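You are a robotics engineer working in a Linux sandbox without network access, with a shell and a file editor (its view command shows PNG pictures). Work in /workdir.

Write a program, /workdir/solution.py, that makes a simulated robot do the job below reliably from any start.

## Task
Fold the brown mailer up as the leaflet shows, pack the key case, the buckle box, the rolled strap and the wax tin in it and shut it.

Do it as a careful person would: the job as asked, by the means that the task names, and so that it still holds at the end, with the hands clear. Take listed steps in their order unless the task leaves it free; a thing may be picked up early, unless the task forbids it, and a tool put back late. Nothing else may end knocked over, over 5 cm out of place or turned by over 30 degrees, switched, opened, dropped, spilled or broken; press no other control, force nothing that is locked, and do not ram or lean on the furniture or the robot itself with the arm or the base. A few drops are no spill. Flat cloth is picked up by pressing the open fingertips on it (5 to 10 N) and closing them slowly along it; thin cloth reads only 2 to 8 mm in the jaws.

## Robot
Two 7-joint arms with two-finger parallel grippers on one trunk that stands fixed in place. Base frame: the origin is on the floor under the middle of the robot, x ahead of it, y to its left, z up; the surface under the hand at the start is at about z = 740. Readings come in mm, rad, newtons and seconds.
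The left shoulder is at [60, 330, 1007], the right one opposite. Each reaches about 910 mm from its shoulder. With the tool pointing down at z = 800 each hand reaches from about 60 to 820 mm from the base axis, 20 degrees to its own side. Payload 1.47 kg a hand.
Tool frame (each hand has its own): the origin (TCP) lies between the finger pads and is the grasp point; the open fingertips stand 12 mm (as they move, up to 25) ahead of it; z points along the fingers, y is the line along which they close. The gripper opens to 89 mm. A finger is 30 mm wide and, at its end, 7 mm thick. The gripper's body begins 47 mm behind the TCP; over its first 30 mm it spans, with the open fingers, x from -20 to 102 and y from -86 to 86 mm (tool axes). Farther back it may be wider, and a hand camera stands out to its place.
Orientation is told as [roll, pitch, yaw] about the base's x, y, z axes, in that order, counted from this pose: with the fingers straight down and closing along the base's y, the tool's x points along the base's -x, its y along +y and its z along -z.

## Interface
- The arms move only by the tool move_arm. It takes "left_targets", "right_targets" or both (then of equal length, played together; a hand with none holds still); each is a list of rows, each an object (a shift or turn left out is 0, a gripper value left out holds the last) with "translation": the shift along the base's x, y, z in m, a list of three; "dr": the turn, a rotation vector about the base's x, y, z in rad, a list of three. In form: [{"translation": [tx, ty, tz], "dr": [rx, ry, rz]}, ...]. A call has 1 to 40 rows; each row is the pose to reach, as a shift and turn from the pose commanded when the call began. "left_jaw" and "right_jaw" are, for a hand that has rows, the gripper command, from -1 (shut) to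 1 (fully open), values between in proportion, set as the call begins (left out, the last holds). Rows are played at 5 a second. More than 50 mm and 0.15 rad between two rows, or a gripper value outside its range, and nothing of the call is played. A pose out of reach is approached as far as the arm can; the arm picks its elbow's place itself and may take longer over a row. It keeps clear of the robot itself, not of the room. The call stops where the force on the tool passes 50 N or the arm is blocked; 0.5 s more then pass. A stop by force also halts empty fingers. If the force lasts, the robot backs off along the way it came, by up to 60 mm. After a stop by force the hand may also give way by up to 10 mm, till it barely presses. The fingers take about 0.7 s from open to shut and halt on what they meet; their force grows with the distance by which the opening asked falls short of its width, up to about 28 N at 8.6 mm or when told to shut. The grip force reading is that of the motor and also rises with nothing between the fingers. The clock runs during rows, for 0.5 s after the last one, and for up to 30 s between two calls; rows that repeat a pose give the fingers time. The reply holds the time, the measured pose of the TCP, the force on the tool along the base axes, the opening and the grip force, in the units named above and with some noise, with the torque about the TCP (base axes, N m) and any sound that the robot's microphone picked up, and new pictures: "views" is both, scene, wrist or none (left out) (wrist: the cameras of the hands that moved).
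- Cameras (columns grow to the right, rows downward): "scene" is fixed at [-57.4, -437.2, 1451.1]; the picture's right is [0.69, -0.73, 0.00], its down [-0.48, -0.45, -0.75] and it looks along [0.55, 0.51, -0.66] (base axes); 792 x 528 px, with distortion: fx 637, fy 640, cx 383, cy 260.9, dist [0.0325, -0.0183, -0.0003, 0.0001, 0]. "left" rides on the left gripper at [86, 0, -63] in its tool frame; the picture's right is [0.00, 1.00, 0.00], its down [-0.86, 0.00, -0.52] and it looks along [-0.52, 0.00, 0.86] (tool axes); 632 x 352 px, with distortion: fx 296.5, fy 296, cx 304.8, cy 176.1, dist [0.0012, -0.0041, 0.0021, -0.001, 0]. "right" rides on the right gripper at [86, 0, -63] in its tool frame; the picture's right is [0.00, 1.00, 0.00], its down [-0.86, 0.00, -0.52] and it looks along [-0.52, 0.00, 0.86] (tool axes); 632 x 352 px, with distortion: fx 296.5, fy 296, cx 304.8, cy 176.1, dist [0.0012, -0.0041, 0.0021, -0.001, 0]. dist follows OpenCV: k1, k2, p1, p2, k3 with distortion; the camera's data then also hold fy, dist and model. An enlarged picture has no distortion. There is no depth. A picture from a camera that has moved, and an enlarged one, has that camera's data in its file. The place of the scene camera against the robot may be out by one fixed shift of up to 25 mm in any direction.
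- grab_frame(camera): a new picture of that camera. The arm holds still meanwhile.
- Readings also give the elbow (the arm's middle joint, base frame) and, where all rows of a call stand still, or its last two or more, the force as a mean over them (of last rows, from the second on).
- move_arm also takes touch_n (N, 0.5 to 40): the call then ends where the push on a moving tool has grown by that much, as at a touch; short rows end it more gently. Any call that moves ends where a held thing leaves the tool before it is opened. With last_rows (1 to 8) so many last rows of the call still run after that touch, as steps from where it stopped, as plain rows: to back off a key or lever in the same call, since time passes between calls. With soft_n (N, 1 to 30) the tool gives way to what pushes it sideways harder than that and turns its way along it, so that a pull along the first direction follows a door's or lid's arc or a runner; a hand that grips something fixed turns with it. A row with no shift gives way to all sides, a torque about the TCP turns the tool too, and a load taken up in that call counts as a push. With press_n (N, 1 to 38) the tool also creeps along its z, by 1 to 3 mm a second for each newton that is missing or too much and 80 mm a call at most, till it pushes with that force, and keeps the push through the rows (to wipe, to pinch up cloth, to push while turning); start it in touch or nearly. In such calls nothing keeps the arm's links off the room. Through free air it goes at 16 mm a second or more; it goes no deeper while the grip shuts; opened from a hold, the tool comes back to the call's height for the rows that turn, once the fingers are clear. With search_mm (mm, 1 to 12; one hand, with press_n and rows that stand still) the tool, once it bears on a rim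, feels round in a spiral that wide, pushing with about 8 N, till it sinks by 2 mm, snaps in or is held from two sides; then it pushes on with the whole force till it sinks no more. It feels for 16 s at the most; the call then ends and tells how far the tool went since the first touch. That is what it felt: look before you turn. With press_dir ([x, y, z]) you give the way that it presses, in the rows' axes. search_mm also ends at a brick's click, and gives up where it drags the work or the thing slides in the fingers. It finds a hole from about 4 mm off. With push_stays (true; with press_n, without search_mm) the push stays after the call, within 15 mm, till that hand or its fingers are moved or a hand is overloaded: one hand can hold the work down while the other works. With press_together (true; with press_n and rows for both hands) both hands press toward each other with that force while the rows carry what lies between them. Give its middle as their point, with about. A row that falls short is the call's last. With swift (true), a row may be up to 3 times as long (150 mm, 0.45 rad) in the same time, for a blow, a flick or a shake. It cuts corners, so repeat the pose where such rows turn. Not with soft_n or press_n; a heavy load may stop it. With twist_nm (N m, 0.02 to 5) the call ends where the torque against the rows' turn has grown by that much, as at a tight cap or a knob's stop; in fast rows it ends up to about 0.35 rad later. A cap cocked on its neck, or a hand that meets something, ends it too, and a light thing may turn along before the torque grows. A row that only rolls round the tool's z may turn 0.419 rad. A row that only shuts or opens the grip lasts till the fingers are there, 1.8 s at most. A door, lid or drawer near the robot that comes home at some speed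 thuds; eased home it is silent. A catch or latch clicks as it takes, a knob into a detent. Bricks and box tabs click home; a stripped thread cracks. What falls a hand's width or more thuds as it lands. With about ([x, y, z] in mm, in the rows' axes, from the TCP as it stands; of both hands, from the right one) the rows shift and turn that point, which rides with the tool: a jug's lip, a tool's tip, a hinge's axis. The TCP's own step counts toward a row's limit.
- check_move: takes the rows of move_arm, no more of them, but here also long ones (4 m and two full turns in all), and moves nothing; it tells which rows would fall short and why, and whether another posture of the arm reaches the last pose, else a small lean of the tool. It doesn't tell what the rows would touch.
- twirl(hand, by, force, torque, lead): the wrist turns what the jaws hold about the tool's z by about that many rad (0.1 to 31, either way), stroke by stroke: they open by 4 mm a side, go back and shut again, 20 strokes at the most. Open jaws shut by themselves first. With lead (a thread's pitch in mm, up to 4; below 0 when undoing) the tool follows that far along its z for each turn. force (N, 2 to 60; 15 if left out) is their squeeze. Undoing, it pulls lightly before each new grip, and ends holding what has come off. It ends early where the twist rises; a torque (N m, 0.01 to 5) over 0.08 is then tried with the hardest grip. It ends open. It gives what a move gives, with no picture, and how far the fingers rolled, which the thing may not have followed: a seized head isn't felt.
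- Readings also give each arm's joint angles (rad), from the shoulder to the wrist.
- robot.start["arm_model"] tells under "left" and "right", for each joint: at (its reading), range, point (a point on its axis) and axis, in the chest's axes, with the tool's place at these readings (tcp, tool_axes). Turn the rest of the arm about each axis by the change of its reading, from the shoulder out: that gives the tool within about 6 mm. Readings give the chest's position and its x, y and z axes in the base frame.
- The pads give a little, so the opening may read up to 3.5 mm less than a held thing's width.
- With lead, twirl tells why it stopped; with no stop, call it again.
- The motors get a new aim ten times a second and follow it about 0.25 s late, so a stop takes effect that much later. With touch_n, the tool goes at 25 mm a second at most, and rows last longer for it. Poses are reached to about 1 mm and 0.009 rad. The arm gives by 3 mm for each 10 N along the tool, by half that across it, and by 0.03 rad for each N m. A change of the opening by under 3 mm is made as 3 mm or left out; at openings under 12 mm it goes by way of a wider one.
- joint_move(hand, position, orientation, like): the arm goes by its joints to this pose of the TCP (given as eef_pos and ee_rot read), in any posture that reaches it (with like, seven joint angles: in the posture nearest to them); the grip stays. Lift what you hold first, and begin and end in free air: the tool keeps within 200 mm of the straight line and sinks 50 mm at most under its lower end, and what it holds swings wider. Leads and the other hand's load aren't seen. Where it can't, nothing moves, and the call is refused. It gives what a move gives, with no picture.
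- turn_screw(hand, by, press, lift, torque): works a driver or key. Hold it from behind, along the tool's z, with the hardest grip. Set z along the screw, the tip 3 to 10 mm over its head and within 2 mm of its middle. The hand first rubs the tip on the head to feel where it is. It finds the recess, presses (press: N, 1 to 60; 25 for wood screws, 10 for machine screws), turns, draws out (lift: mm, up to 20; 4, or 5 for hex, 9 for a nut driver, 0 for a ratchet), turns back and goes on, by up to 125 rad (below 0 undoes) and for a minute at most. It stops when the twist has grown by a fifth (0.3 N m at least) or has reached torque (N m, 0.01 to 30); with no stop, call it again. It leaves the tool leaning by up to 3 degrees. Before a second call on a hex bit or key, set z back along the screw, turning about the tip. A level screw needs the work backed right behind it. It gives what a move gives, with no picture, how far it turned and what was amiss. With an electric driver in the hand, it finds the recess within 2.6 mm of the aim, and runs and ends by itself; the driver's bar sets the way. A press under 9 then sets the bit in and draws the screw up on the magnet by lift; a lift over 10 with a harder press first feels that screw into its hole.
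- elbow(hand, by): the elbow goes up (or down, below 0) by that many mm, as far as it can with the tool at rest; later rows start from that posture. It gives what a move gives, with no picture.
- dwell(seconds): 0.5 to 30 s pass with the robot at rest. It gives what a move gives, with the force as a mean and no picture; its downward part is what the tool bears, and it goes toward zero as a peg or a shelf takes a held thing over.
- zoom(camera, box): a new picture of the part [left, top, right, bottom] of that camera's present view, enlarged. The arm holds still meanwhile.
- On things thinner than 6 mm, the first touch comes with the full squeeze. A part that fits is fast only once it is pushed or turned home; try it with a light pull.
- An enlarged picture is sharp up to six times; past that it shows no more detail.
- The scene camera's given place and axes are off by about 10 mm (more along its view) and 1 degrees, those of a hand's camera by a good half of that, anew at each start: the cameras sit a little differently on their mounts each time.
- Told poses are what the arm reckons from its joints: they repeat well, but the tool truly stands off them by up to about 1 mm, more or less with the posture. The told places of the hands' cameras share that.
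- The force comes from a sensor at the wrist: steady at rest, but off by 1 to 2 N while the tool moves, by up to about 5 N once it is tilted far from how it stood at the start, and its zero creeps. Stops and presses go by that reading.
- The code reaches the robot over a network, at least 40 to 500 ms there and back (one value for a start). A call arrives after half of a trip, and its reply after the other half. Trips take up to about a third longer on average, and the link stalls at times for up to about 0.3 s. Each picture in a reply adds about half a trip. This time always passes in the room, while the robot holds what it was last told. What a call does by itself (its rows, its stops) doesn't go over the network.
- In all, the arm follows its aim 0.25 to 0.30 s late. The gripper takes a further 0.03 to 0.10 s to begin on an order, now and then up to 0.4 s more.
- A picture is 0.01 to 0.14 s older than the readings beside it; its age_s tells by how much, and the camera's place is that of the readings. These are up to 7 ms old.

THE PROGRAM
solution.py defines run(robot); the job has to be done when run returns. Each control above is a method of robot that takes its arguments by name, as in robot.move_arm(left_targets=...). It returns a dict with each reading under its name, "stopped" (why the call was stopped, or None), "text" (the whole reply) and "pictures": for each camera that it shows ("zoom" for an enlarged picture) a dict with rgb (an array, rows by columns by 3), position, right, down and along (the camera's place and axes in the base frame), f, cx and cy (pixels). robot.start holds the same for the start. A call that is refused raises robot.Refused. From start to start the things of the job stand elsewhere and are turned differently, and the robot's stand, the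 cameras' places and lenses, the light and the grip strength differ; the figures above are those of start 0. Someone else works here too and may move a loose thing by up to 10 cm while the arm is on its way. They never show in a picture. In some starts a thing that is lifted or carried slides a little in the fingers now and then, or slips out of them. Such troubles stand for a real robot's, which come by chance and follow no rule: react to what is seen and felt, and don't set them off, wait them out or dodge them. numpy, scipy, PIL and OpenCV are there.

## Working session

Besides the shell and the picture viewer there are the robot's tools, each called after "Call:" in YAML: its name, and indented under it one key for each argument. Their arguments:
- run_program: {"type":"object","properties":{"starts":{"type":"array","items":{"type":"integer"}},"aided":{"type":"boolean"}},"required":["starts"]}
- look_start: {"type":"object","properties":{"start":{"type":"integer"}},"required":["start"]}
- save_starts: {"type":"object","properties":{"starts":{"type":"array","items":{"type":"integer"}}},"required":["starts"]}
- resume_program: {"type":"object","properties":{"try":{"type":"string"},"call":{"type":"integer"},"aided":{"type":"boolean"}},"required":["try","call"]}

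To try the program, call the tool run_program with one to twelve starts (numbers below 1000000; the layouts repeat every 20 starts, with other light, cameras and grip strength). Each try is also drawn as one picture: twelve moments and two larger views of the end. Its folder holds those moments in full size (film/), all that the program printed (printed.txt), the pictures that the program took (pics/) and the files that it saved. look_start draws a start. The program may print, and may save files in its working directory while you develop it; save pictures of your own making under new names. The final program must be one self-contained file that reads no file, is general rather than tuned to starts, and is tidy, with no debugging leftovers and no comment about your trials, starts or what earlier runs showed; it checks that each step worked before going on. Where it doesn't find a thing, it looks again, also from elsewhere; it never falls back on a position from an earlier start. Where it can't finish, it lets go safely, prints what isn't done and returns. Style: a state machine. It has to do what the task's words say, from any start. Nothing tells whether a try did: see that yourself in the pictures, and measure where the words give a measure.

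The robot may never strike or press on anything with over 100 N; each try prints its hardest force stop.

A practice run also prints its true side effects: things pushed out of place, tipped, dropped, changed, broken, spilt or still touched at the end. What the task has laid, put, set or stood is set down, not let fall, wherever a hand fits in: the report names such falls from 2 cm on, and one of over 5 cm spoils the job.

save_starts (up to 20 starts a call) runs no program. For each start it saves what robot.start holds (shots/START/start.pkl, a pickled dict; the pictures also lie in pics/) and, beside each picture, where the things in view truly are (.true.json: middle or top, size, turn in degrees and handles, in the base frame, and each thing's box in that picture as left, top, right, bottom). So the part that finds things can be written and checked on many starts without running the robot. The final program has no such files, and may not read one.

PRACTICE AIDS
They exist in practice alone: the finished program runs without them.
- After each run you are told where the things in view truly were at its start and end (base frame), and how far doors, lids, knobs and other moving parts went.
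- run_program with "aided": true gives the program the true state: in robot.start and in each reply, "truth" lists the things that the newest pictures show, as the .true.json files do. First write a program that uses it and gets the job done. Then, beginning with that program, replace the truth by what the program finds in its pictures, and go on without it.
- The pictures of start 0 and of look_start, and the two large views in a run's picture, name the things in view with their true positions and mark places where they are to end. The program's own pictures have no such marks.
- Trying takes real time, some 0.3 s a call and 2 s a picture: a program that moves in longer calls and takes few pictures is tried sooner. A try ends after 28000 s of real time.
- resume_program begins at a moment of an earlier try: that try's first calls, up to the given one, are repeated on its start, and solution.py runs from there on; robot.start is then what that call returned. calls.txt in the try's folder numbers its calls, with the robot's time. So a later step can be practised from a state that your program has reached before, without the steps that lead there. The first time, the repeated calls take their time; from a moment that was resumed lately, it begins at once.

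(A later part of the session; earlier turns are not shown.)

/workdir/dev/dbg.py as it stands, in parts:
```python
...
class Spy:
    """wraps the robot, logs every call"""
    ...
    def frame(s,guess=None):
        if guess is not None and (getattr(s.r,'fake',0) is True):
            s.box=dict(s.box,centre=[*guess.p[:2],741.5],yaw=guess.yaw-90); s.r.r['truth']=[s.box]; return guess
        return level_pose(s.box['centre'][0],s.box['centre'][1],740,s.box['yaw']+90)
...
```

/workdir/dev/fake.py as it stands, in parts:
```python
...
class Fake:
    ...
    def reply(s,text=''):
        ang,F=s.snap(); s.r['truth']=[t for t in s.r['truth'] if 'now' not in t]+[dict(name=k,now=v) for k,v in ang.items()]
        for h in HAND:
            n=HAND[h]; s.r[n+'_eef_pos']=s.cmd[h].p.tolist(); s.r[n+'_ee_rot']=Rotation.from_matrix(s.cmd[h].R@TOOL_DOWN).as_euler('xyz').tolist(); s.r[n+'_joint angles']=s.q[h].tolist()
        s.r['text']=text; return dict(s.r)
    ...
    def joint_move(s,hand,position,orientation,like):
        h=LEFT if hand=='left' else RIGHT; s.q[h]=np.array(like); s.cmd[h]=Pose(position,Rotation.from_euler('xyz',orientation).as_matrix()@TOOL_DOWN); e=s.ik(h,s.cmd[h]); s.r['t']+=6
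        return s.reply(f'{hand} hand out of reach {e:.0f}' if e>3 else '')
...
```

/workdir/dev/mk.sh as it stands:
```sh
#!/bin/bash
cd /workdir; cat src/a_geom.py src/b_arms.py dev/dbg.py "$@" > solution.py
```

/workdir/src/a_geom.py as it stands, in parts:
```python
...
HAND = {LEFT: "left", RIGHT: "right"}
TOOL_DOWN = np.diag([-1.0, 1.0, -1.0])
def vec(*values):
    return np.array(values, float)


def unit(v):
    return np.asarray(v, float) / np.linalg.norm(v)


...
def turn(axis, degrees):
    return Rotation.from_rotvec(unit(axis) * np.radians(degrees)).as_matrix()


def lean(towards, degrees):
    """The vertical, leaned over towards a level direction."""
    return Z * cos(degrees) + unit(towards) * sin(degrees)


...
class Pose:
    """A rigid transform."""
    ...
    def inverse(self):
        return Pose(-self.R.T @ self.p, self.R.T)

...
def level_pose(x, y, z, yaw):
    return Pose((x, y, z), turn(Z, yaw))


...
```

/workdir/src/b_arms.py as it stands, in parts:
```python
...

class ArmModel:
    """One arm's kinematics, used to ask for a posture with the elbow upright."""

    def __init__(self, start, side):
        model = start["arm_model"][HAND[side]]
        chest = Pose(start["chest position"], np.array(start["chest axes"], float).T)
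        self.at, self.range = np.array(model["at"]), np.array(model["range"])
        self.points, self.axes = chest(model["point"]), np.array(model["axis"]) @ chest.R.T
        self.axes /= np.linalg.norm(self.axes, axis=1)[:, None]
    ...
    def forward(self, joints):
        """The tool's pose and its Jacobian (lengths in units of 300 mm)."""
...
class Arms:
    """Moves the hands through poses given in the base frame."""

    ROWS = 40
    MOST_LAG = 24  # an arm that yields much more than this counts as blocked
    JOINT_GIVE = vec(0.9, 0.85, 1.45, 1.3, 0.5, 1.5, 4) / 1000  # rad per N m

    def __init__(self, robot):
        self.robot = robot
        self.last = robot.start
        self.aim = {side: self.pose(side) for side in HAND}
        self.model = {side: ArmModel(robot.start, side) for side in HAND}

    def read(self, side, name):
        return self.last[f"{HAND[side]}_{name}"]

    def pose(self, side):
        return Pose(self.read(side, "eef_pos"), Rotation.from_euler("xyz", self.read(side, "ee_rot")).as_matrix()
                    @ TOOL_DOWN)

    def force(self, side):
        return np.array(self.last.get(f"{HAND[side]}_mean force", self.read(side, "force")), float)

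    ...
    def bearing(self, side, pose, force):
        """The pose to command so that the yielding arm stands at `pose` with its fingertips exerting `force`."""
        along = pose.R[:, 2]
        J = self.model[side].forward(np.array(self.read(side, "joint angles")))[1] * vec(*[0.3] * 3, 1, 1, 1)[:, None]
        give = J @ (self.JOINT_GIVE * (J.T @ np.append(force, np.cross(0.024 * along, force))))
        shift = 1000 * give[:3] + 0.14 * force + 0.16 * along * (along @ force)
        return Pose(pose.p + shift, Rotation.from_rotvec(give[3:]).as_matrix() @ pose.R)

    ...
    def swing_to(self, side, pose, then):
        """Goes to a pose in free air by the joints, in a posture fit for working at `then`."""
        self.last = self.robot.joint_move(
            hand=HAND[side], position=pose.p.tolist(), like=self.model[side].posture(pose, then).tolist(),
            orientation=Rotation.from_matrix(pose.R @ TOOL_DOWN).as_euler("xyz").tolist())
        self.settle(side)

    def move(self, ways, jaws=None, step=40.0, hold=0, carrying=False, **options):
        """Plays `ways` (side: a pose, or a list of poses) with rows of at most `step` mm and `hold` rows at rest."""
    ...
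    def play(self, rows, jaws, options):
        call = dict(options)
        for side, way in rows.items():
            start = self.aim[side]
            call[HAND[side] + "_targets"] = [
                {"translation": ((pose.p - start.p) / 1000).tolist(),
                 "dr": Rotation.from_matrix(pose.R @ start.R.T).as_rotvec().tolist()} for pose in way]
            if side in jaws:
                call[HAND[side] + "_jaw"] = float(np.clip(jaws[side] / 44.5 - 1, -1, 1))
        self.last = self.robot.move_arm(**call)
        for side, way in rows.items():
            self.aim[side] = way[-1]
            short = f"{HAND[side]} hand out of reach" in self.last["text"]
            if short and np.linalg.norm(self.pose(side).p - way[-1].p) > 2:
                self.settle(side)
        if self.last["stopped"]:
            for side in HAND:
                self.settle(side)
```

```bash
cd /workdir; for f in 5 6 7 8 9 10; do echo "--t$f"; cut -c1-220 dev/t$f.py; done; echo; cut -c1-150 runs/046_start11/printed.txt | head -50; cat dev/ortho.py
```

```text
--t5
def run(robot):
    robot=Spy(robot); A=Arms(robot); F=robot.frame()
    def tag(t): robot.tag=t
    up=Z*1.0
    # drag
    G=level_pose(425,232,740,8)
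    tag('drag')
    way=1 if F.yaw>G.yaw else -1
    def foot(s,gap,z): return fingers(vec(s*way*(65+15.5+gap),s*(159.5+7+gap),z),Z,X)
    for s in HAND: A.swing_to(s,F@foot(s,8,200))
    A.move({s:F@foot(s,8,15) for s in HAND},jaws={LEFT:0,RIGHT:0})
    A.move({s:[F@foot(s,8,-1.5),F@foot(s,0.5,-1.5)] for s in HAND},step=5,hold=1)
    mid=[level_pose(*(F.p+(G.p-F.p)*f),F.yaw+(G.yaw-F.yaw)*f) for f in sweep(0,1,0.1)]
    A.move({s:[m@foot(s,0.5,-1.5) for m in mid] for s in HAND},step=15,hold=1)
    A.move({s:[G@foot(s,6,2),G@foot(s,6,60)] for s in HAND},step=20)
    F=robot.frame(G)
    for s in HAND: A.settle(s)
    # front wall
    tag('FW')
    hold=fingers(vec(15,10,CARD),lean(vec(1,0.8,0),33),vec(1,0.8,0))
    W=30; y=-30
    def pad(x,z,tilt=0,back=4): return F@fingers(vec(x,y,z),turn(X,tilt)@lean(-X,back),-Y,W,-X)
    A.move({LEFT:F@hold+Z*60,RIGHT:pad(-134,60)},jaws={RIGHT:W})
    A.move({LEFT:F@hold+Z*14,RIGHT:pad(-134,12)})
    A.move({LEFT:F@hold+Z*14},hold=8,press_n=24,press_dir=[0,0,-1])
    A.move({RIGHT:pad(-134,-3)},step=6)
    A.move({RIGHT:pad(-134,-3)},hold=8,press_n=12,press_dir=F.R[:,0].tolist())
    A.aim[RIGHT]=pad(-126,-3)
    def edge(a,drop=0): return pad(-64-62*cos(a),62*sin(a)-drop)
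    A.move({RIGHT:[edge(a) for a in sweep(0,36,2)]},step=2.5,press_n=12,press_dir=F.R[:,0].tolist())
    A.move({RIGHT:[edge(a,np.interp(a,[50,85],[0,14])) for a in sweep(36,85,4)]},hold=2)
    A.settle(RIGHT)
    def face(a): return pad(-64-48*cos(a)-1.5*sin(a),1.5+48*sin(a)-1.5*cos(a),np.interp(a,[90,140],[0,25]))
    for a0,a1 in((90,120),(120,140),(140,155)):
        A.move({RIGHT:[face(a) for a in sweep(a0,a1,5)]},hold=2)
    A.dwell(6)
    A.move({RIGHT:[face(a) for a in sweep(155,75,8)]+[face(75)+Z*40]},hold=2)
--t6
def run(robot):
    robot=Spy(robot); A=Arms(robot); F=robot.frame()
    def tag(t): robot.tag=t
    tag('FW')
    hold=fingers(vec(15,15,CARD),lean(vec(1,0.8,0),33),vec(1,0.8,0))
    W=50; y=-30
    def pad(x,z,tilt=0,back=5): return F@fingers(vec(x,y,z),turn(X,tilt)@lean(-X,back),-Y,W,-X)
    A.move({LEFT:F@hold+Z*60,RIGHT:pad(-134,60)},jaws={RIGHT:W})
    A.move({LEFT:F@hold+Z*14,RIGHT:pad(-134,12)})
    A.move({LEFT:[F@hold+Z*4,F@hold+Z*-10-F.R[:,0]*11],RIGHT:[pad(-134,6),pad(-134,-2)]},step=4,hold=2)
    A.move({RIGHT:pad(-114,-2)},step=4,hold=2)
    A.aim[RIGHT]=pad(-126,-2)
    def edge(a,drop=0): return pad(-64-62*cos(a),62*sin(a)-drop)
    A.move({RIGHT:[edge(a) for a in sweep(0,36,2)]},step=2.5,press_n=12,press_dir=F.R[:,0].tolist())
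    if robot.ang['front']<15 and not hasattr(robot.r,'fake'): return
    A.move({RIGHT:[edge(a,np.interp(a,[50,85],[0,14])) for a in sweep(36,85,4)]},hold=2)
    A.settle(RIGHT); F=robot.frame()
    def face(a): return pad(-64-48*cos(a)-1.5*sin(a),1.5+48*sin(a)-1.5*cos(a),np.interp(a,[90,140],[0,25]))
    for a0,a1 in((90,120),(120,140),(140,155)):
        A.move({RIGHT:[face(a) for a in sweep(a0,a1,5)]},hold=2)
    A.dwell(6)
    A.move({RIGHT:[face(a) for a in sweep(155,75,8)]+[face(75)+Z*40]},hold=2)
--t7
def run(robot):
    robot=Spy(robot); A=Arms(robot); F=robot.frame()
    def tag(t): robot.tag=t
    tag('BW')
    d=vec(-0.8,-0.6,0)
    hold=fingers(vec(-45,-10,CARD+5),lean(d,48),vec(-0.6,0.8,0))
    W=60
    def pad(a,r,drop=0,z=0):
        yaw=np.degrees(np.arctan(0.355*max(cos(a),0))); n=turn(Z,yaw)@X
        p=vec(64+r*cos(a)+1.5*sin(a),116,1.5+r*sin(a)-1.5*cos(a)-drop+z)
        return F@fingers(p,turn(X,-np.interp(a,[20,70],[0,15]))@lean(n,6),turn(Z,yaw)@Y,W,n)
    A.move({LEFT:[A.aim[LEFT]+Z*40,pad(0,180,z=80)],RIGHT:[A.aim[RIGHT]+Z*40,F@hold+Z*80]},jaws={LEFT:W})
    A.move({LEFT:pad(0,180,z=10),RIGHT:F@hold+Z*10})
    A.move({LEFT:[pad(0,180,z=4),pad(0,180,z=-3.5)],RIGHT:[F@hold+Z*2,F@hold-Z*8]},step=4,hold=2)
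    A.move({RIGHT:F@hold-Z*14},step=4,hold=2)
    A.move({LEFT:pad(0,164,z=-3.5)},step=4,hold=2)
    def arc(a): return pad(a,np.interp(a,[0,15,35,60,90],[164,165,172,172,150]),np.interp(a,[25,60,90],[0,18,0]))
    last=0
    for a in (3,8,15,25,40,60,90,110,130):
        robot.expect(back=a)
        A.move({LEFT:[arc(b) for b in sweep(last,a,0.75 if a<10 else 1.5 if a<30 else 3)]},hold=2); last=a
        if a>5 and robot.angle('back')<a/4: return
    A.dwell(8)
    robot.expect(back=60)
    A.move({LEFT:[arc(b) for b in sweep(130,60,5)]},hold=2)
    A.dwell(3)
--t8
def run(robot):
    robot=Spy(robot); A=Arms(robot); take_aim(robot,A)
    side_seat(robot,A,robot.frame(),LEFT)
    side_pry(robot,A,robot.frame(),RIGHT)
    side_up(robot,A,robot.frame(),RIGHT)
    side_down(robot,A,robot.frame(),RIGHT,False)
--t9
def run(robot):
    robot=Spy(robot); A=Arms(robot); take_aim(robot,A); F=robot.frame(); s=LEFT
    def show(): print('   ',[robot.ang.get(k) for k in('front','back','left outer','left top','left inner')],A.opening(s),A.read(s,'finger_force'),(F.inverse()@A.pose(s))(vec(0,0,25)))
    hold=holder(-3,-s*20,-s*Y,22,-s*Y)
    A.move({-s:[A.aim[-s]+Z*8,A.aim[-s]+Z*45,F@hold+Z*80,F@hold+Z*14]},step=20); show()
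    A.press(-s,F@hold,-Z*28); show()
    for f,w,tilt in ((140,38,6),(150,32,0)):
        A.move({s:F@side_roll(s,f,w,tilt,88,46)},jaws={s:w},step=4,hold=3); show()
    for w,u,z in ((27,92,25),(20,94.5,26),(14,96,27),(0,98,28),(0,99.5,32),(0,99.5,36)):
        A.move({s:F@side_hand(s,u,z,0,0,None)},jaws={s:w},step=2,hold=6); show()
    A.dwell(3); show()
    A.move({s:F@side_hand(s,99.5,26,0,0,None)},step=2,hold=2); show()
    A.move({s:A.aim[s]},jaws={s:16},hold=4); show()
    A.move({s:A.aim[s]},jaws={s:36},hold=4); show()
--t10
def run(robot):
    robot=Spy(robot); A=Arms(robot); F=robot.frame()
    for k,c in {'key case':(456,-230,758),'buckle box':(547,-245,759),'rolled strap':(560,-149,759),'wax tin':(470,-130,758)}.items(): robot.things.setdefault(k,dict(centre=c,yaw=82))
    A.move({LEFT:[A.aim[LEFT]+Z*20,Pose(F(vec(-20,260,160)),A.aim[LEFT].R)],RIGHT:[A.aim[RIGHT]+Z*20,Pose(F(vec(-20,-230,160)),A.aim[RIGHT].R)]},views='both')
    for i,name in enumerate(GOODS): pack(robot,A,robot.frame(),name,i==0)
    F=robot.frame()
    A.move({RIGHT:F@fingers(vec(10,0,100),lean(-X,12),-X,60)},views='both')
    for name in GOODS: print(name,F.inverse()(robot.things[name]['centre']),robot.things[name]['yaw']-F.yaw)

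0 t386  L[-1 -0 -1]w36 R[0 -1 3]w0 (463,210,-0) 18/0 LT=74 LI=106 LO=90 front=87 back=84 RFE=78 RBE=79
    [87.3, 83.6, 89.7, 74.2, 104.9] 30.4 0.0
    [87.3, 83.6, 89.7, 74.6, 104.5] 30.4 0.0
5 t393  L[-2 0 15]w0 R[0 0 2]w0 (463,210,-0) 18/0 LT=80 LI=99 back=86 heard: click, click
6 t394  L[-1 -1 20]w0 R[0 0 2]w0 (463,210,-0) 18/0 LT=87 LI=93 back=88
    [88.0, 87.6, 89.7, 87.0, 93.4] 0.0 19.0
    [88.0, 87.6, 89.7, 87.1, 93.3] 0.0 19.0
8 t398  L[-1 -0 -1]w0 R[-1 0 3]w0 (462,210,-0) 18/0 
    [88.0, 87.6, 89.5, 87.1, 92.2] 0.0 18.5
9 t400  L[-1 -0 -1]w0 R[-0 0 -0]w0 (462,210,-0) 18/0 
    [88.0, 87.6, 89.5, 87.1, 92.2] 0.0 18.5
15 t414 pry L[-1 1 27]w0 R[-0 0 0]w0 (462,210,-0) 18/0 
16 t414 pry L[1 -1 30]w0 R[-0 0 0]w0 (462,210,-0) 18/0 
18 t418 pry L[1 -1 31]w0 R[-3 -0 -0]w0 (462,210,-0) 18/0 
miss 2.3 [3.1 1.5 0.5]
19 t420 pry L[1 -1 30]w0 R[-6 0 -0]w0 (462,210,-0) 18/0 
miss -0.6 [6.1 2.  0.4]
20 t422 pry L[1 -1 30]w0 R[-6 0 -1]w0 (462,210,-0) 18/0 RO=4
 a 3 grip 6.2 lift 1.0 extra 3.1
21 t424 pry L[2 -1 30]w0 R[-6 -0 -1]w0 (462,210,-0) 18/0 RO=8
 a 7 grip 6.5 lift 1.3 extra 2.7
22 t426 pry L[2 -1 30]w0 R[-5 0 -1]w0 (462,210,-0) 18/0 RO=13 RT=3
 a 13 grip 4.7 lift 1.5 extra 1.9
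23 t428 pry L[2 -1 30]w0 R[-5 -0 -1]w0 (462,210,-0) 18/0 RO=21
 a 22 grip 5.3 lift 1.7 extra 3.1
24 t430 pry L[2 -1 30]w0 R[-5 -0 -2]w0 (462,211,-0) 18/0 RO=30 RT=6 RI=5
 a 33 grip 5.2 lift 2.0 extra 3.5
25 t432 pry L[2 -1 30]w0 R[-5 -0 -2]w0 (462,211,-0) 18/0 RFE=82 RBE=82 RO=39
 a 42 grip 5.1 lift 1.5 extra 3.7
27 t438 pry L[2 -1 30]w0 R[0 0 0]w0 (462,211,-0) 18/0 RFE=80 RO=16 RT=0 RI=1
28 t440 pry L[-1 -1 -0]w0 R[-0 0 -0]w0 (459,211,-0) 18/0 
30 t443 up L[-2 0 22]w0 R[-0 0 0]w0 (459,211,-0) 18/0 
31 t444 up L[-1 -0 24]w0 R[-0 0 0]w0 (459,211,-0) 18/0 
32 t449 up L[-1 -0 24]w0 R[0 -1 0]w0 (459,211,-0) 18/0 RFE=89 RBE=89 RO=81 RT=7 RI=6
33 t450 up L[-1 -0 24]w0 R[-1 -1 0]w60 (459,211,-0) 18/0 RO=83 RT=5 RI=5
34 t455 up L[-1 -0 24]w0 R[-0 -1 2]w60 (459,211,-0) 18/0 RO=90 RT=66 RI=12
35 t457 down L[-1 -0 24]w0 R[0 0 2]w54 (459,211,-0) 18/0 RT=91
36 t458 down L[-1 -0 24]w0 R[1 0 3]w46 (459,211,-0) 18/0 RT=99 RI=23
37 t460 down L[-1 -0 24]w0 R[0 1 3]w40 (459,211,-0) 18/0 RI=42
38 t462 down L[-1 -0 24]w0 R[-1 2 2]w34 (459,211,-0) 18/0 RI=53
    [88.1, 87.8, 89.8, 98.9, 52.9] 34.4 1.5
39 t463 down L[-1 -0 24]w0 R[0 2 2]w26 (459,211,-0) 18/0 RI=61
    [88.1, 87.8, 89.7, 98.8, 61.0] 26.0 0.7
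40 t466 down L[-1 -0 24]w0 R[1 2 1]w16 (459,211,-0) 18/0 RT=74 RI=97
    [88.1, 87.8, 89.4, 74.4, 97.1] 16.1 24.7
41 t468 down L[-1 -0 24]w0 R[1 -2 -1]w10 (459,211,0) 18/0 RT=71 RI=109
    [87.6, 87.4, 90.0, 71.0, 109.1] 9.6 25.0
42 t471 down L[-1 -0 23]w0 R[-4 -3 6]w10 (459,211,-0) 18/0 
    [87.6, 87.5, 90.1, 71.2, 109.0] 9.6 25.2
43 t472 down L[-1 -0 24]w0 R[-0 0 -0]w30 (459,211,-0) 18/0 RT=77 RI=102
import sys; sys.path.insert(0,'/workdir/dev')
from lib0 import *
import glob
def ortho(p,c,psi,z,X,Y,s):
    # image: rows = -X (lid at top), cols = -Y
    xs=np.arange(X[1],X[0],-1/s); ys=np.arange(Y[1],Y[0],-1/s)
    G=np.stack(np.meshgrid(xs,ys,indexing='ij'),-1)
    P=np.concatenate([G,np.zeros(G.shape[:2]+(1,))],-1)@rz(psi).T+V(c[0],c[1],z)
    uv=project(p,P).astype(np.float32)
    return cv2.remap(p['rgb'],uv[...,0],uv[...,1],cv2.INTER_CUBIC)
def grid(im,X,Y,s,st=20):
    im=im.copy()
    for x in range(int(np.ceil(X[0]/st))*st,X[1],st):
        r=int((X[1]-x)*s); ov=im.copy(); cv2.line(ov,(0,r),(im.shape[1],r),(255,255,255),1); im=cv2.addWeighted(im,.8,ov,.2,0); cv2.putText(im,str(x),(2,r),0,.4,(255,255,0),1)
    for y in range(int(np.ceil(Y[0]/st))*st,Y[1],st):
        r=int((Y[1]-y)*s); ov=im.copy(); cv2.line(ov,(r,0),(r,im.shape[0]),(255,255,255),1); im=cv2.addWeighted(im,.8,ov,.2,0); cv2.putText(im,str(y),(r-10,12),0,.4,(255,255,0),1)
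    return im
if __name__=='__main__':
    X=(-150,330);Y=(-260,260);s=3
    acc=0;w=0
    for f in sorted(glob.glob('runs/003_start4/z??.pkl')):
        p=pickle.load(open(f,'rb')); im=ortho(p,(400,254),2,743,X,Y,s).astype(float); m=cv2.erode((im.sum(2)>0).astype(np.uint8),np.ones((7,7)))[...,None]
        acc=acc+im*m; w=w+m
    im=(acc/np.maximum(w,1)).astype(np.uint8)
    Image.fromarray(grid(im,X,Y,s)).save('pics/ortho.png')
```

View /workdir/pics/ortho.png

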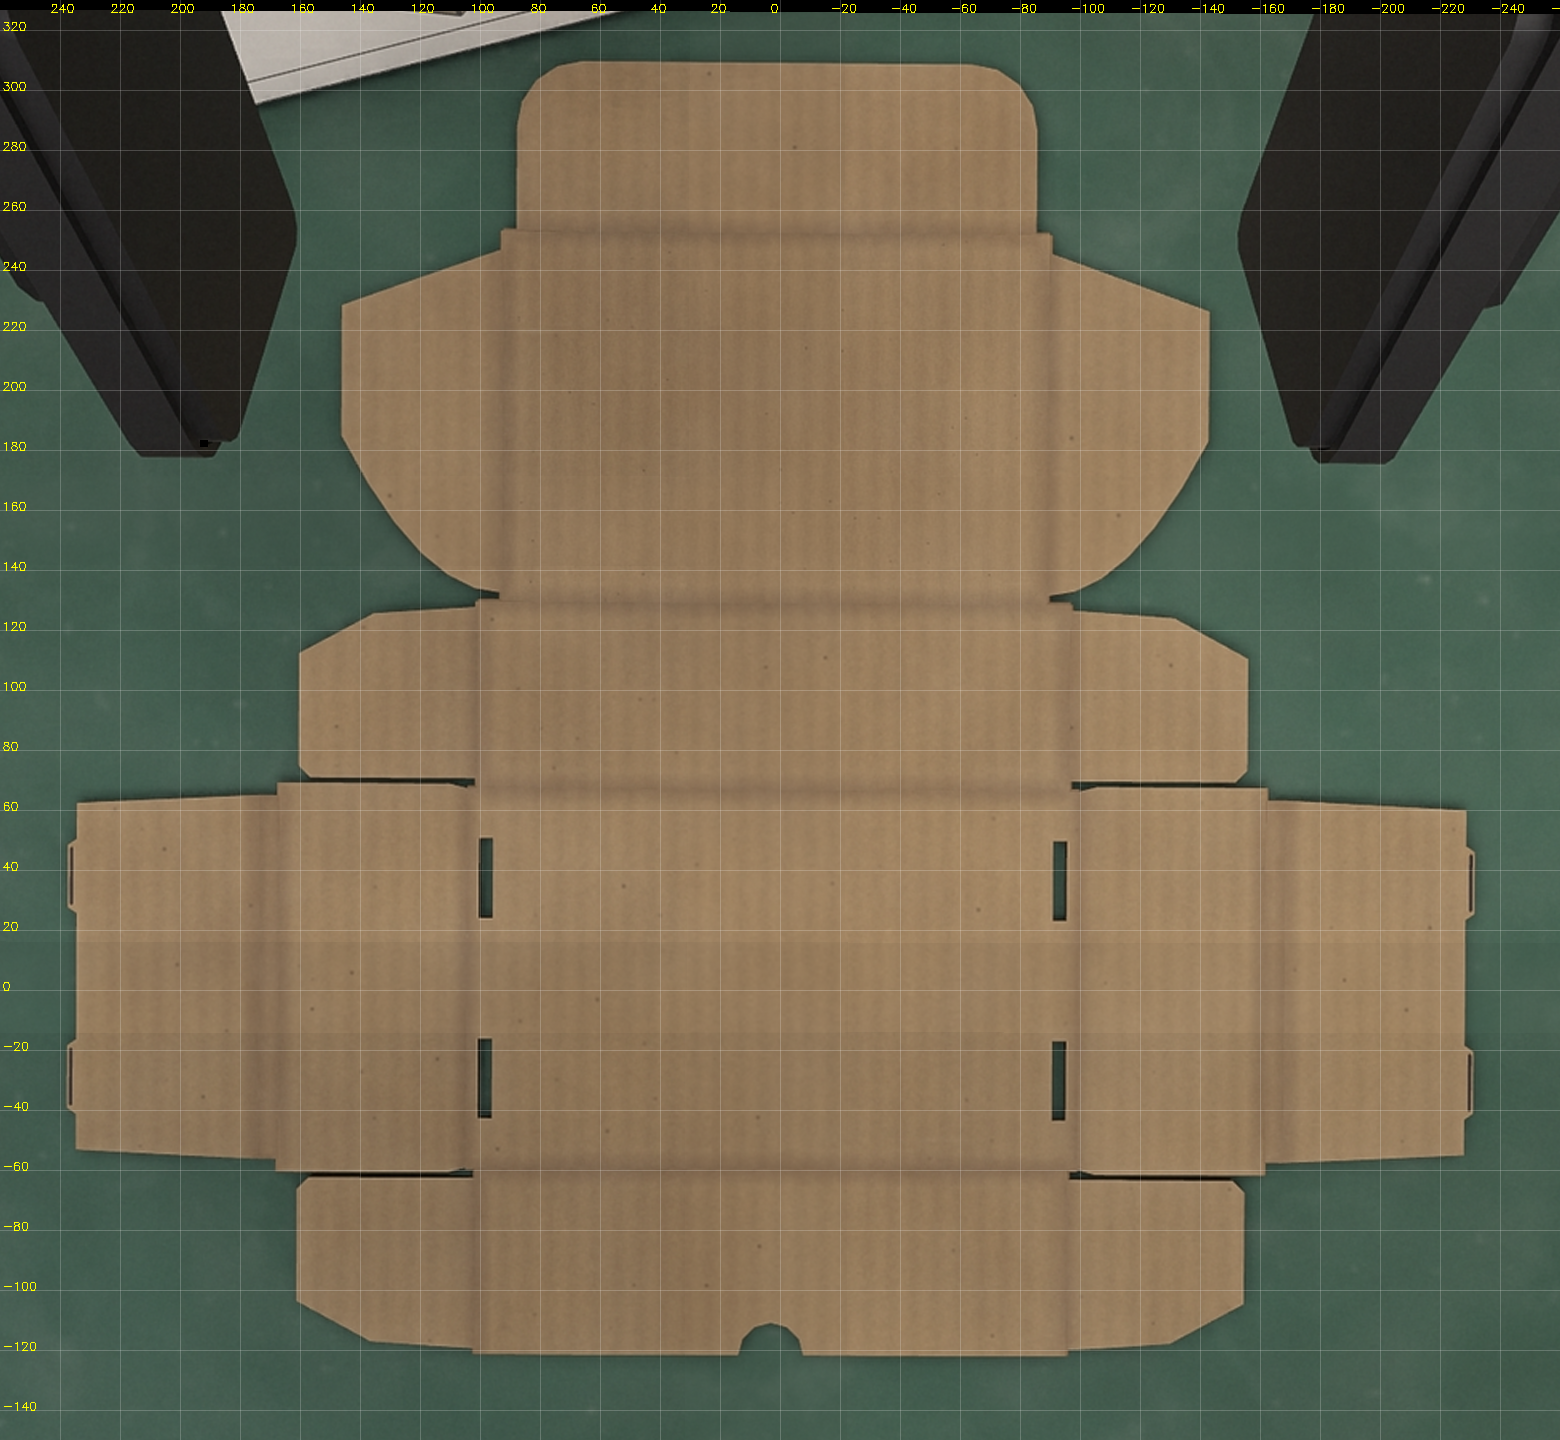

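```bash
cd /workdir; for r in 046 047 053 054; do stat -c '%y %n' runs/${r}_start11/{solution.py,printed.txt,film.png,log.pkl} | cut -c12-19,36-; done; stat -c '%y %n' dev/c3.py; tail -3 runs/054_start11/calls.txt | cut -c1-150; python3 - <<'EOF'
import pickle
s=pickle.load(open('/workdir/shots/3/start.pkl','rb'))
print(s.keys())
for k,p in s['pictures'].items(): print(k,{a:(b if a!='rgb' else b.shape) for a,b in p.items()})
EOF
```

```text
10:06:50 runs/046_start11/solution.py
10:09:33 runs/046_start11/printed.txt
00:00:00 runs/046_start11/film.png
10:09:33 runs/046_start11/log.pkl
10:29:55 runs/047_start11/solution.py
10:35:45 runs/047_start11/printed.txt
00:00:00 runs/047_start11/film.png
10:35:45 runs/047_start11/log.pkl
11:14:38 runs/053_start11/solution.py
11:17:08 runs/053_start11/printed.txt
00:00:00 runs/053_start11/film.png
11:17:15 runs/053_start11/log.pkl
11:19:19 runs/054_start11/solution.py
11:21:52 runs/054_start11/printed.txt
00:00:00 runs/054_start11/film.png
11:21:57 runs/054_start11/log.pkl
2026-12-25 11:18:41.812729353 +0000 dev/c3.py
305 761.2 s move_arm
306 763.3 s move_arm
307 773.9 s dwell
dict_keys(['stopped', 'text', 't', 'left_eef_pos', 'left_ee_rot', 'left_force', 'left_moment', 'left_gripper_width', 'left_finger_force', 'left_joint angles', 'left_elbow', 'right_eef_pos', 'right_ee_rot', 'right_force', 'right_moment', 'right_gripper_width', 'right_finger_force', 'right_joint angles', 'right_elbow', 'chest position', 'chest axes', 'pictures', 'arm_model'])
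scene {'position': array([  95. , 1031.5, 1594.2]), 'right': array([-0.8902, -0.4555,  0.    ]), 'down': array([-0.2972,  0.5809, -0.7578]), 'along': array([ 0.3452, -0.6746, -0.6525]), 'f': 713.9, 'cx': 383.0, 'cy': 260.9, 'fy': 717.3, 'dist': array([ 0.0325, -0.0183, -0.0003,  0.0001,  0.    ]), 'model': 'radial', 'age_s': 0.047, 'rgb': (528, 792, 3)}
right {'position': array([ 340.8, -177.8, 1083.2]), 'right': array([-7.0e-04,  1.0e+00,  1.4e-03]), 'down': array([ 8.553e-01, -2.000e-04,  5.181e-01]), 'along': array([ 0.5181,  0.0016, -0.8553]), 'f': 296.5, 'cx': 304.8, 'cy': 176.1, 'fy': 296.0, 'dist': array([ 0.0012, -0.0041,  0.0021, -0.001 ,  0.    ]), 'model': 'radial', 'age_s': 0.019, 'rgb': (352, 632, 3)}
left {'position': array([ 352.2,  150.5, 1096.6]), 'right': array([-0.0018,  1.    ,  0.0014]), 'down': array([8.557e-01, 8.000e-04, 5.174e-01]), 'along': array([ 0.5174,  0.0021, -0.8557]), 'f': 296.5, 'cx': 304.8, 'cy': 176.1, 'fy': 296.0, 'dist': array([ 0.0012, -0.0041,  0.0021, -0.001 ,  0.    ]), 'model': 'radial', 'age_s': 0.018, 'rgb': (352, 632, 3)}
```

```bash
cd /workdir; mkdir -p old; cp -r src dev old/; python3 - <<'EOF'
s=open('src/b_arms.py').read()
s=s.replace('''    """Moves the hands through poses given in the base frame."""''','''    """Moves the hands. Poses and forces are told in `frame`, which follows the mailer."""''')
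s=s.replace('''        self.last = robot.start
        self.aim = {side: self.pose(side) for side in HAND}
        self.model = {side: ArmModel(robot.start, side) for side in HAND}
''','''        self.last = robot.start
        self.frame = Pose()
        self.aim = {side: self.pose(side) for side in HAND}
        self.model = {side: ArmModel(robot.start, side) for side in HAND}

    def reframe(self, frame):
        self.aim = {side: frame.inverse() @ self.frame @ pose for side, pose in self.aim.items()}
        self.frame = frame
''')
s=s.replace('''        return Pose(self.read(side, "eef_pos"), Rotation.from_euler("xyz", self.read(side, "ee_rot")).as_matrix()
                    @ TOOL_DOWN)
''','''        return self.frame.inverse() @ tool_pose(self.last, side)
''')
s=s.replace('''self.read(side, "force")), float)''','''self.read(side, "force"))) @ self.frame.R''')
s=s.replace('''        along = pose.R[:, 2]
        J = self.model[side].forward(np.array(self.read(side, "joint angles")))[1] * vec(*[0.3] * 3, 1, 1, 1)[:, None]
''','''        along = pose.R[:, 2]
        J = self.model[side].forward(np.array(self.read(side, "joint angles")))[1]
        J = np.vstack([0.3 * self.frame.R.T @ J[:3], self.frame.R.T @ J[3:]])
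''')
s=s.replace('''        self.last = self.robot.joint_move(
''','''        pose, then = self.frame @ pose, self.frame @ then
        self.last = self.robot.joint_move(
''')
s=s.replace('''{"translation": ((pose.p - start.p) / 1000).tolist(),
                 "dr": Rotation.from_matrix(pose.R @ start.R.T).as_rotvec().tolist()} for pose in way]''','''{"translation": (self.frame.R @ (pose.p - start.p) / 1000).tolist(),
                 "dr": (self.frame.R @ Rotation.from_matrix(pose.R @ start.R.T).as_rotvec()).tolist()} for pose in way]''')
s=s.replace('''class ArmModel:''','''def tool_pose(reply, side):
    R = Rotation.from_euler("xyz", reply[HAND[side] + "_ee_rot"]).as_matrix()
    return Pose(reply[HAND[side] + "_eef_pos"], R @ TOOL_DOWN)


class ArmModel:''')
open('src/b_arms.py','w').write(s)
EOF
cat > dev/t20.py <<'EOF'
def viewing(target,back,camera,distance):
    """hand pose whose camera looks at target from `back`"""
    along=-unit(back); up=unit(camera-(camera@along)*along)
    R=np.column_stack([up,np.cross(along,up),along])@turn(Y,31.2)
    return Pose(target-along*distance-R@vec(86,0,-63),R)
def post(s): return viewing(vec(20,0,20),lean(vec(-0.15,s,0),40),s*Y,440)
def run(robot):
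    robot=Spy(robot); A=Arms(robot); F=robot.frame(); shots=[]
    def keep(tag):
        for s in HAND:
            if HAND[s] in A.last.get('pictures',{}): shots.append(dict(A.last['pictures'][HAND[s]],side=s,tag=tag,tool=(tool_pose(A.last,s).p,tool_pose(A.last,s).R)))
        if 'scene' in A.last.get('pictures',{}): shots.append(dict(A.last['pictures']['scene'],side=0,tag=tag))
    keep('start')
    mid=F(vec(60,0,0)); A.reframe(level_pose(np.clip(mid[0],440,520),np.clip(mid[1],150,240),740,15))
    for s in HAND:
        A.move({s:Pose(vec(A.aim[s].p[0],s*230,max(300,A.aim[s].p[2])),A.aim[s].R)})
        A.swing_to(s,post(s),post(s))
    A.move({s:post(s) for s in HAND},hold=1,views='both'); keep('post')
    for s in HAND:
        for back,cam,d in ((lean(s*Y,12),X,400),(lean(s*Y,8),-s*Y,440)):
            P=viewing(vec(0,0,0),back,cam,d); A.swing_to(s,P,P); A.move({s:P},hold=1,views='wrist'); keep('cal')
        A.swing_to(s,post(s),post(s))
    pickle.dump(dict(shots=shots,box=robot.box,things=robot.things),open('cal.pkl','wb'))
EOF
dev/mk.sh dev/t20.py; for i in 0 1 4 5 7 11 17 19; do NOC=1 python3 dev/fake.py $i | tail -n +2 | tr '\n' ' '; echo; done
```

```text
left min [-0.2, -1.0, -0.5, 2.1, -0.5, 0.6, -2.8] max [1.0, -0.2, 0.0, 2.7, 0.7, 1.7, 1.6] right min [0.5, -0.8, -0.7, 1.3, -0.4, 0.6, -2.4] max [1.5, 0.4, 0.1, 2.2, 0.6, 1.6, 1.9] t 58 
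left min [-0.2, -0.7, -0.5, 2.1, -0.3, 0.6, -3.1] max [0.7, -0.2, 0.0, 2.6, 0.7, 1.4, 1.6] right min [-1.2, 0.2, -0.0, 1.3, -0.5, 0.6, -2.6] max [0.9, 0.5, 1.6, 1.9, 0.6, 1.4, 1.9] t 58 
left min [-0.3, -0.9, -1.1, 2.1, -0.7, 0.7, -2.9] max [1.5, -0.4, 0.0, 2.8, 0.7, 1.6, 1.5] right min [0.6, -0.4, -0.9, 1.5, -0.4, 0.6, -2.4] max [1.6, 0.3, 0.1, 2.1, 0.7, 1.3, 2.0] t 57 
left min [-0.3, -0.9, -0.7, 2.1, -0.5, 0.7, -3.0] max [0.9, -0.4, 0.0, 2.8, 0.7, 1.7, 1.5] right min [0.6, -0.2, -0.9, 1.5, -0.4, 0.6, -2.7] max [1.5, 0.3, 0.1, 2.1, 0.7, 1.3, 2.0] t 57 
left min [-0.3, -1.0, -0.7, 2.3, -0.5, 0.8, -3.1] max [0.6, -0.4, 0.0, 2.8, 0.6, 1.5, 1.4] right min [0.6, -0.1, -0.4, 1.6, -0.4, 0.6, -2.5] max [1.0, 0.3, 0.1, 2.1, 0.7, 1.3, 2.0] t 57 
left min [-0.2, -0.9, -0.8, 2.2, -0.6, 0.6, -2.8] max [1.2, -0.3, 0.0, 2.7, 0.7, 1.6, 1.5] right min [0.5, -0.7, -1.3, 1.5, -0.7, 0.6, -2.3] max [2.2, 0.4, 0.1, 2.1, 0.7, 1.5, 1.9] t 57 
left min [-0.2, -0.8, -0.9, 2.1, -0.6, 0.6, -2.9] max [1.2, -0.3, 0.0, 2.7, 0.7, 1.5, 1.6] right min [0.5, -0.4, -0.9, 1.5, -0.3, 0.6, -2.4] max [1.6, 0.3, 0.1, 2.0, 0.7, 1.4, 1.9] t 57 
left min [-0.3, -1.1, -0.6, 2.1, -0.5, 0.6, -2.8] max [1.0, -0.2, 0.0, 2.7, 0.7, 1.8, 1.5] right min [0.5, -0.3, -0.9, 1.2, -0.3, 0.6, -2.4] max [1.6, 0.5, 0.1, 2.1, 0.6, 1.3, 1.9] t 57 
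```

```bash
cd /workdir; python3 - <<'EOF'
import pickle,numpy as np
for i in range(20):
    s=pickle.load(open(f'/workdir/shots/{i}/start.pkl','rb')); p=s['pictures']['scene']
    print(i,np.round(s['left_eef_pos']).astype(int),np.round(s['right_eef_pos']).astype(int),np.round(p['position']).astype(int),int(p['f']),end=' | ' if i%2==0 else '\n')
EOF
sed -i '/A.move({s:Pose(vec(A.aim\[s\].p\[0\]/d' dev/t20.py; dev/mk.sh dev/t20.py; NOC=1 python3 dev/fake.py 1 | tail -3
```

```text
0 [ 374  118 1073] [ 373 -275 1081] [ -57 -437 1451] 637 | 1 [443 134 993] [ 546 -270 1000] [ 509  631 1554] 493
2 [ 385   70 1062] [ 386 -256 1083] [ 169  567 1497] 559 | 3 [ 438  151 1034] [ 427 -178 1020] [  95 1032 1594] 713
4 [481 233 986] [ 428 -176 1015] [-888 1498 2010] 713 | 5 [ 408  218 1084] [ 484 -204  989] [  84  854 1393] 600
6 [437 152 987] [ 492 -272 1014] [ 266  664 1434] 527 | 7 [ 415  204 1017] [ 442 -136 1003] [-107 1006 1630] 713
8 [ 431  168 1054] [ 575 -323 1022] [  47 -257 1640] 535 | 9 [ 421  194 1063] [ 426 -180 1017] [ -17  714 1448] 552
10 [ 427  178 1073] [ 419 -196 1069] [ 135  637 1458] 528 | 11 [ 418  200 1044] [ 473 -263 1008] [ 530  801 1386] 505
12 [ 425  183 1050] [ 607 -271  995] [ 284 -417 1656] 583 | 13 [ 432  164 1053] [ 465 -175  991] [ 242  785 1393] 546
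14 [ 405  223 1058] [ 374 -116 1066] [ 128  815 1390] 495 | 15 [ 448  114 1001] [ 413 -209 1082] [-303  961 2093] 713
16 [459  59 987] [ 399 -308 1063] [ 306 1012 1580] 713 | 17 [ 465  263 1029] [ 431 -169 1047] [  21 -245 1514] 586
18 [ 417  200 1076] [ 446 -125 1057] [-156 1031 1504] 713 | 19 [ 370  126 1078] [ 433 -164  995] [ 438  826 1381] 494
left min [-0.2, -0.6, -0.1, 2.1, -0.1, 0.6, -1.8] max [0.2, -0.2, 0.0, 2.6, 0.7, 1.3, 1.6]
right min [0.5, 0.2, -0.0, 1.3, -0.3, 0.6, -1.4] max [0.9, 0.5, 0.1, 1.9, 0.6, 1.2, 1.9]
t 54
```

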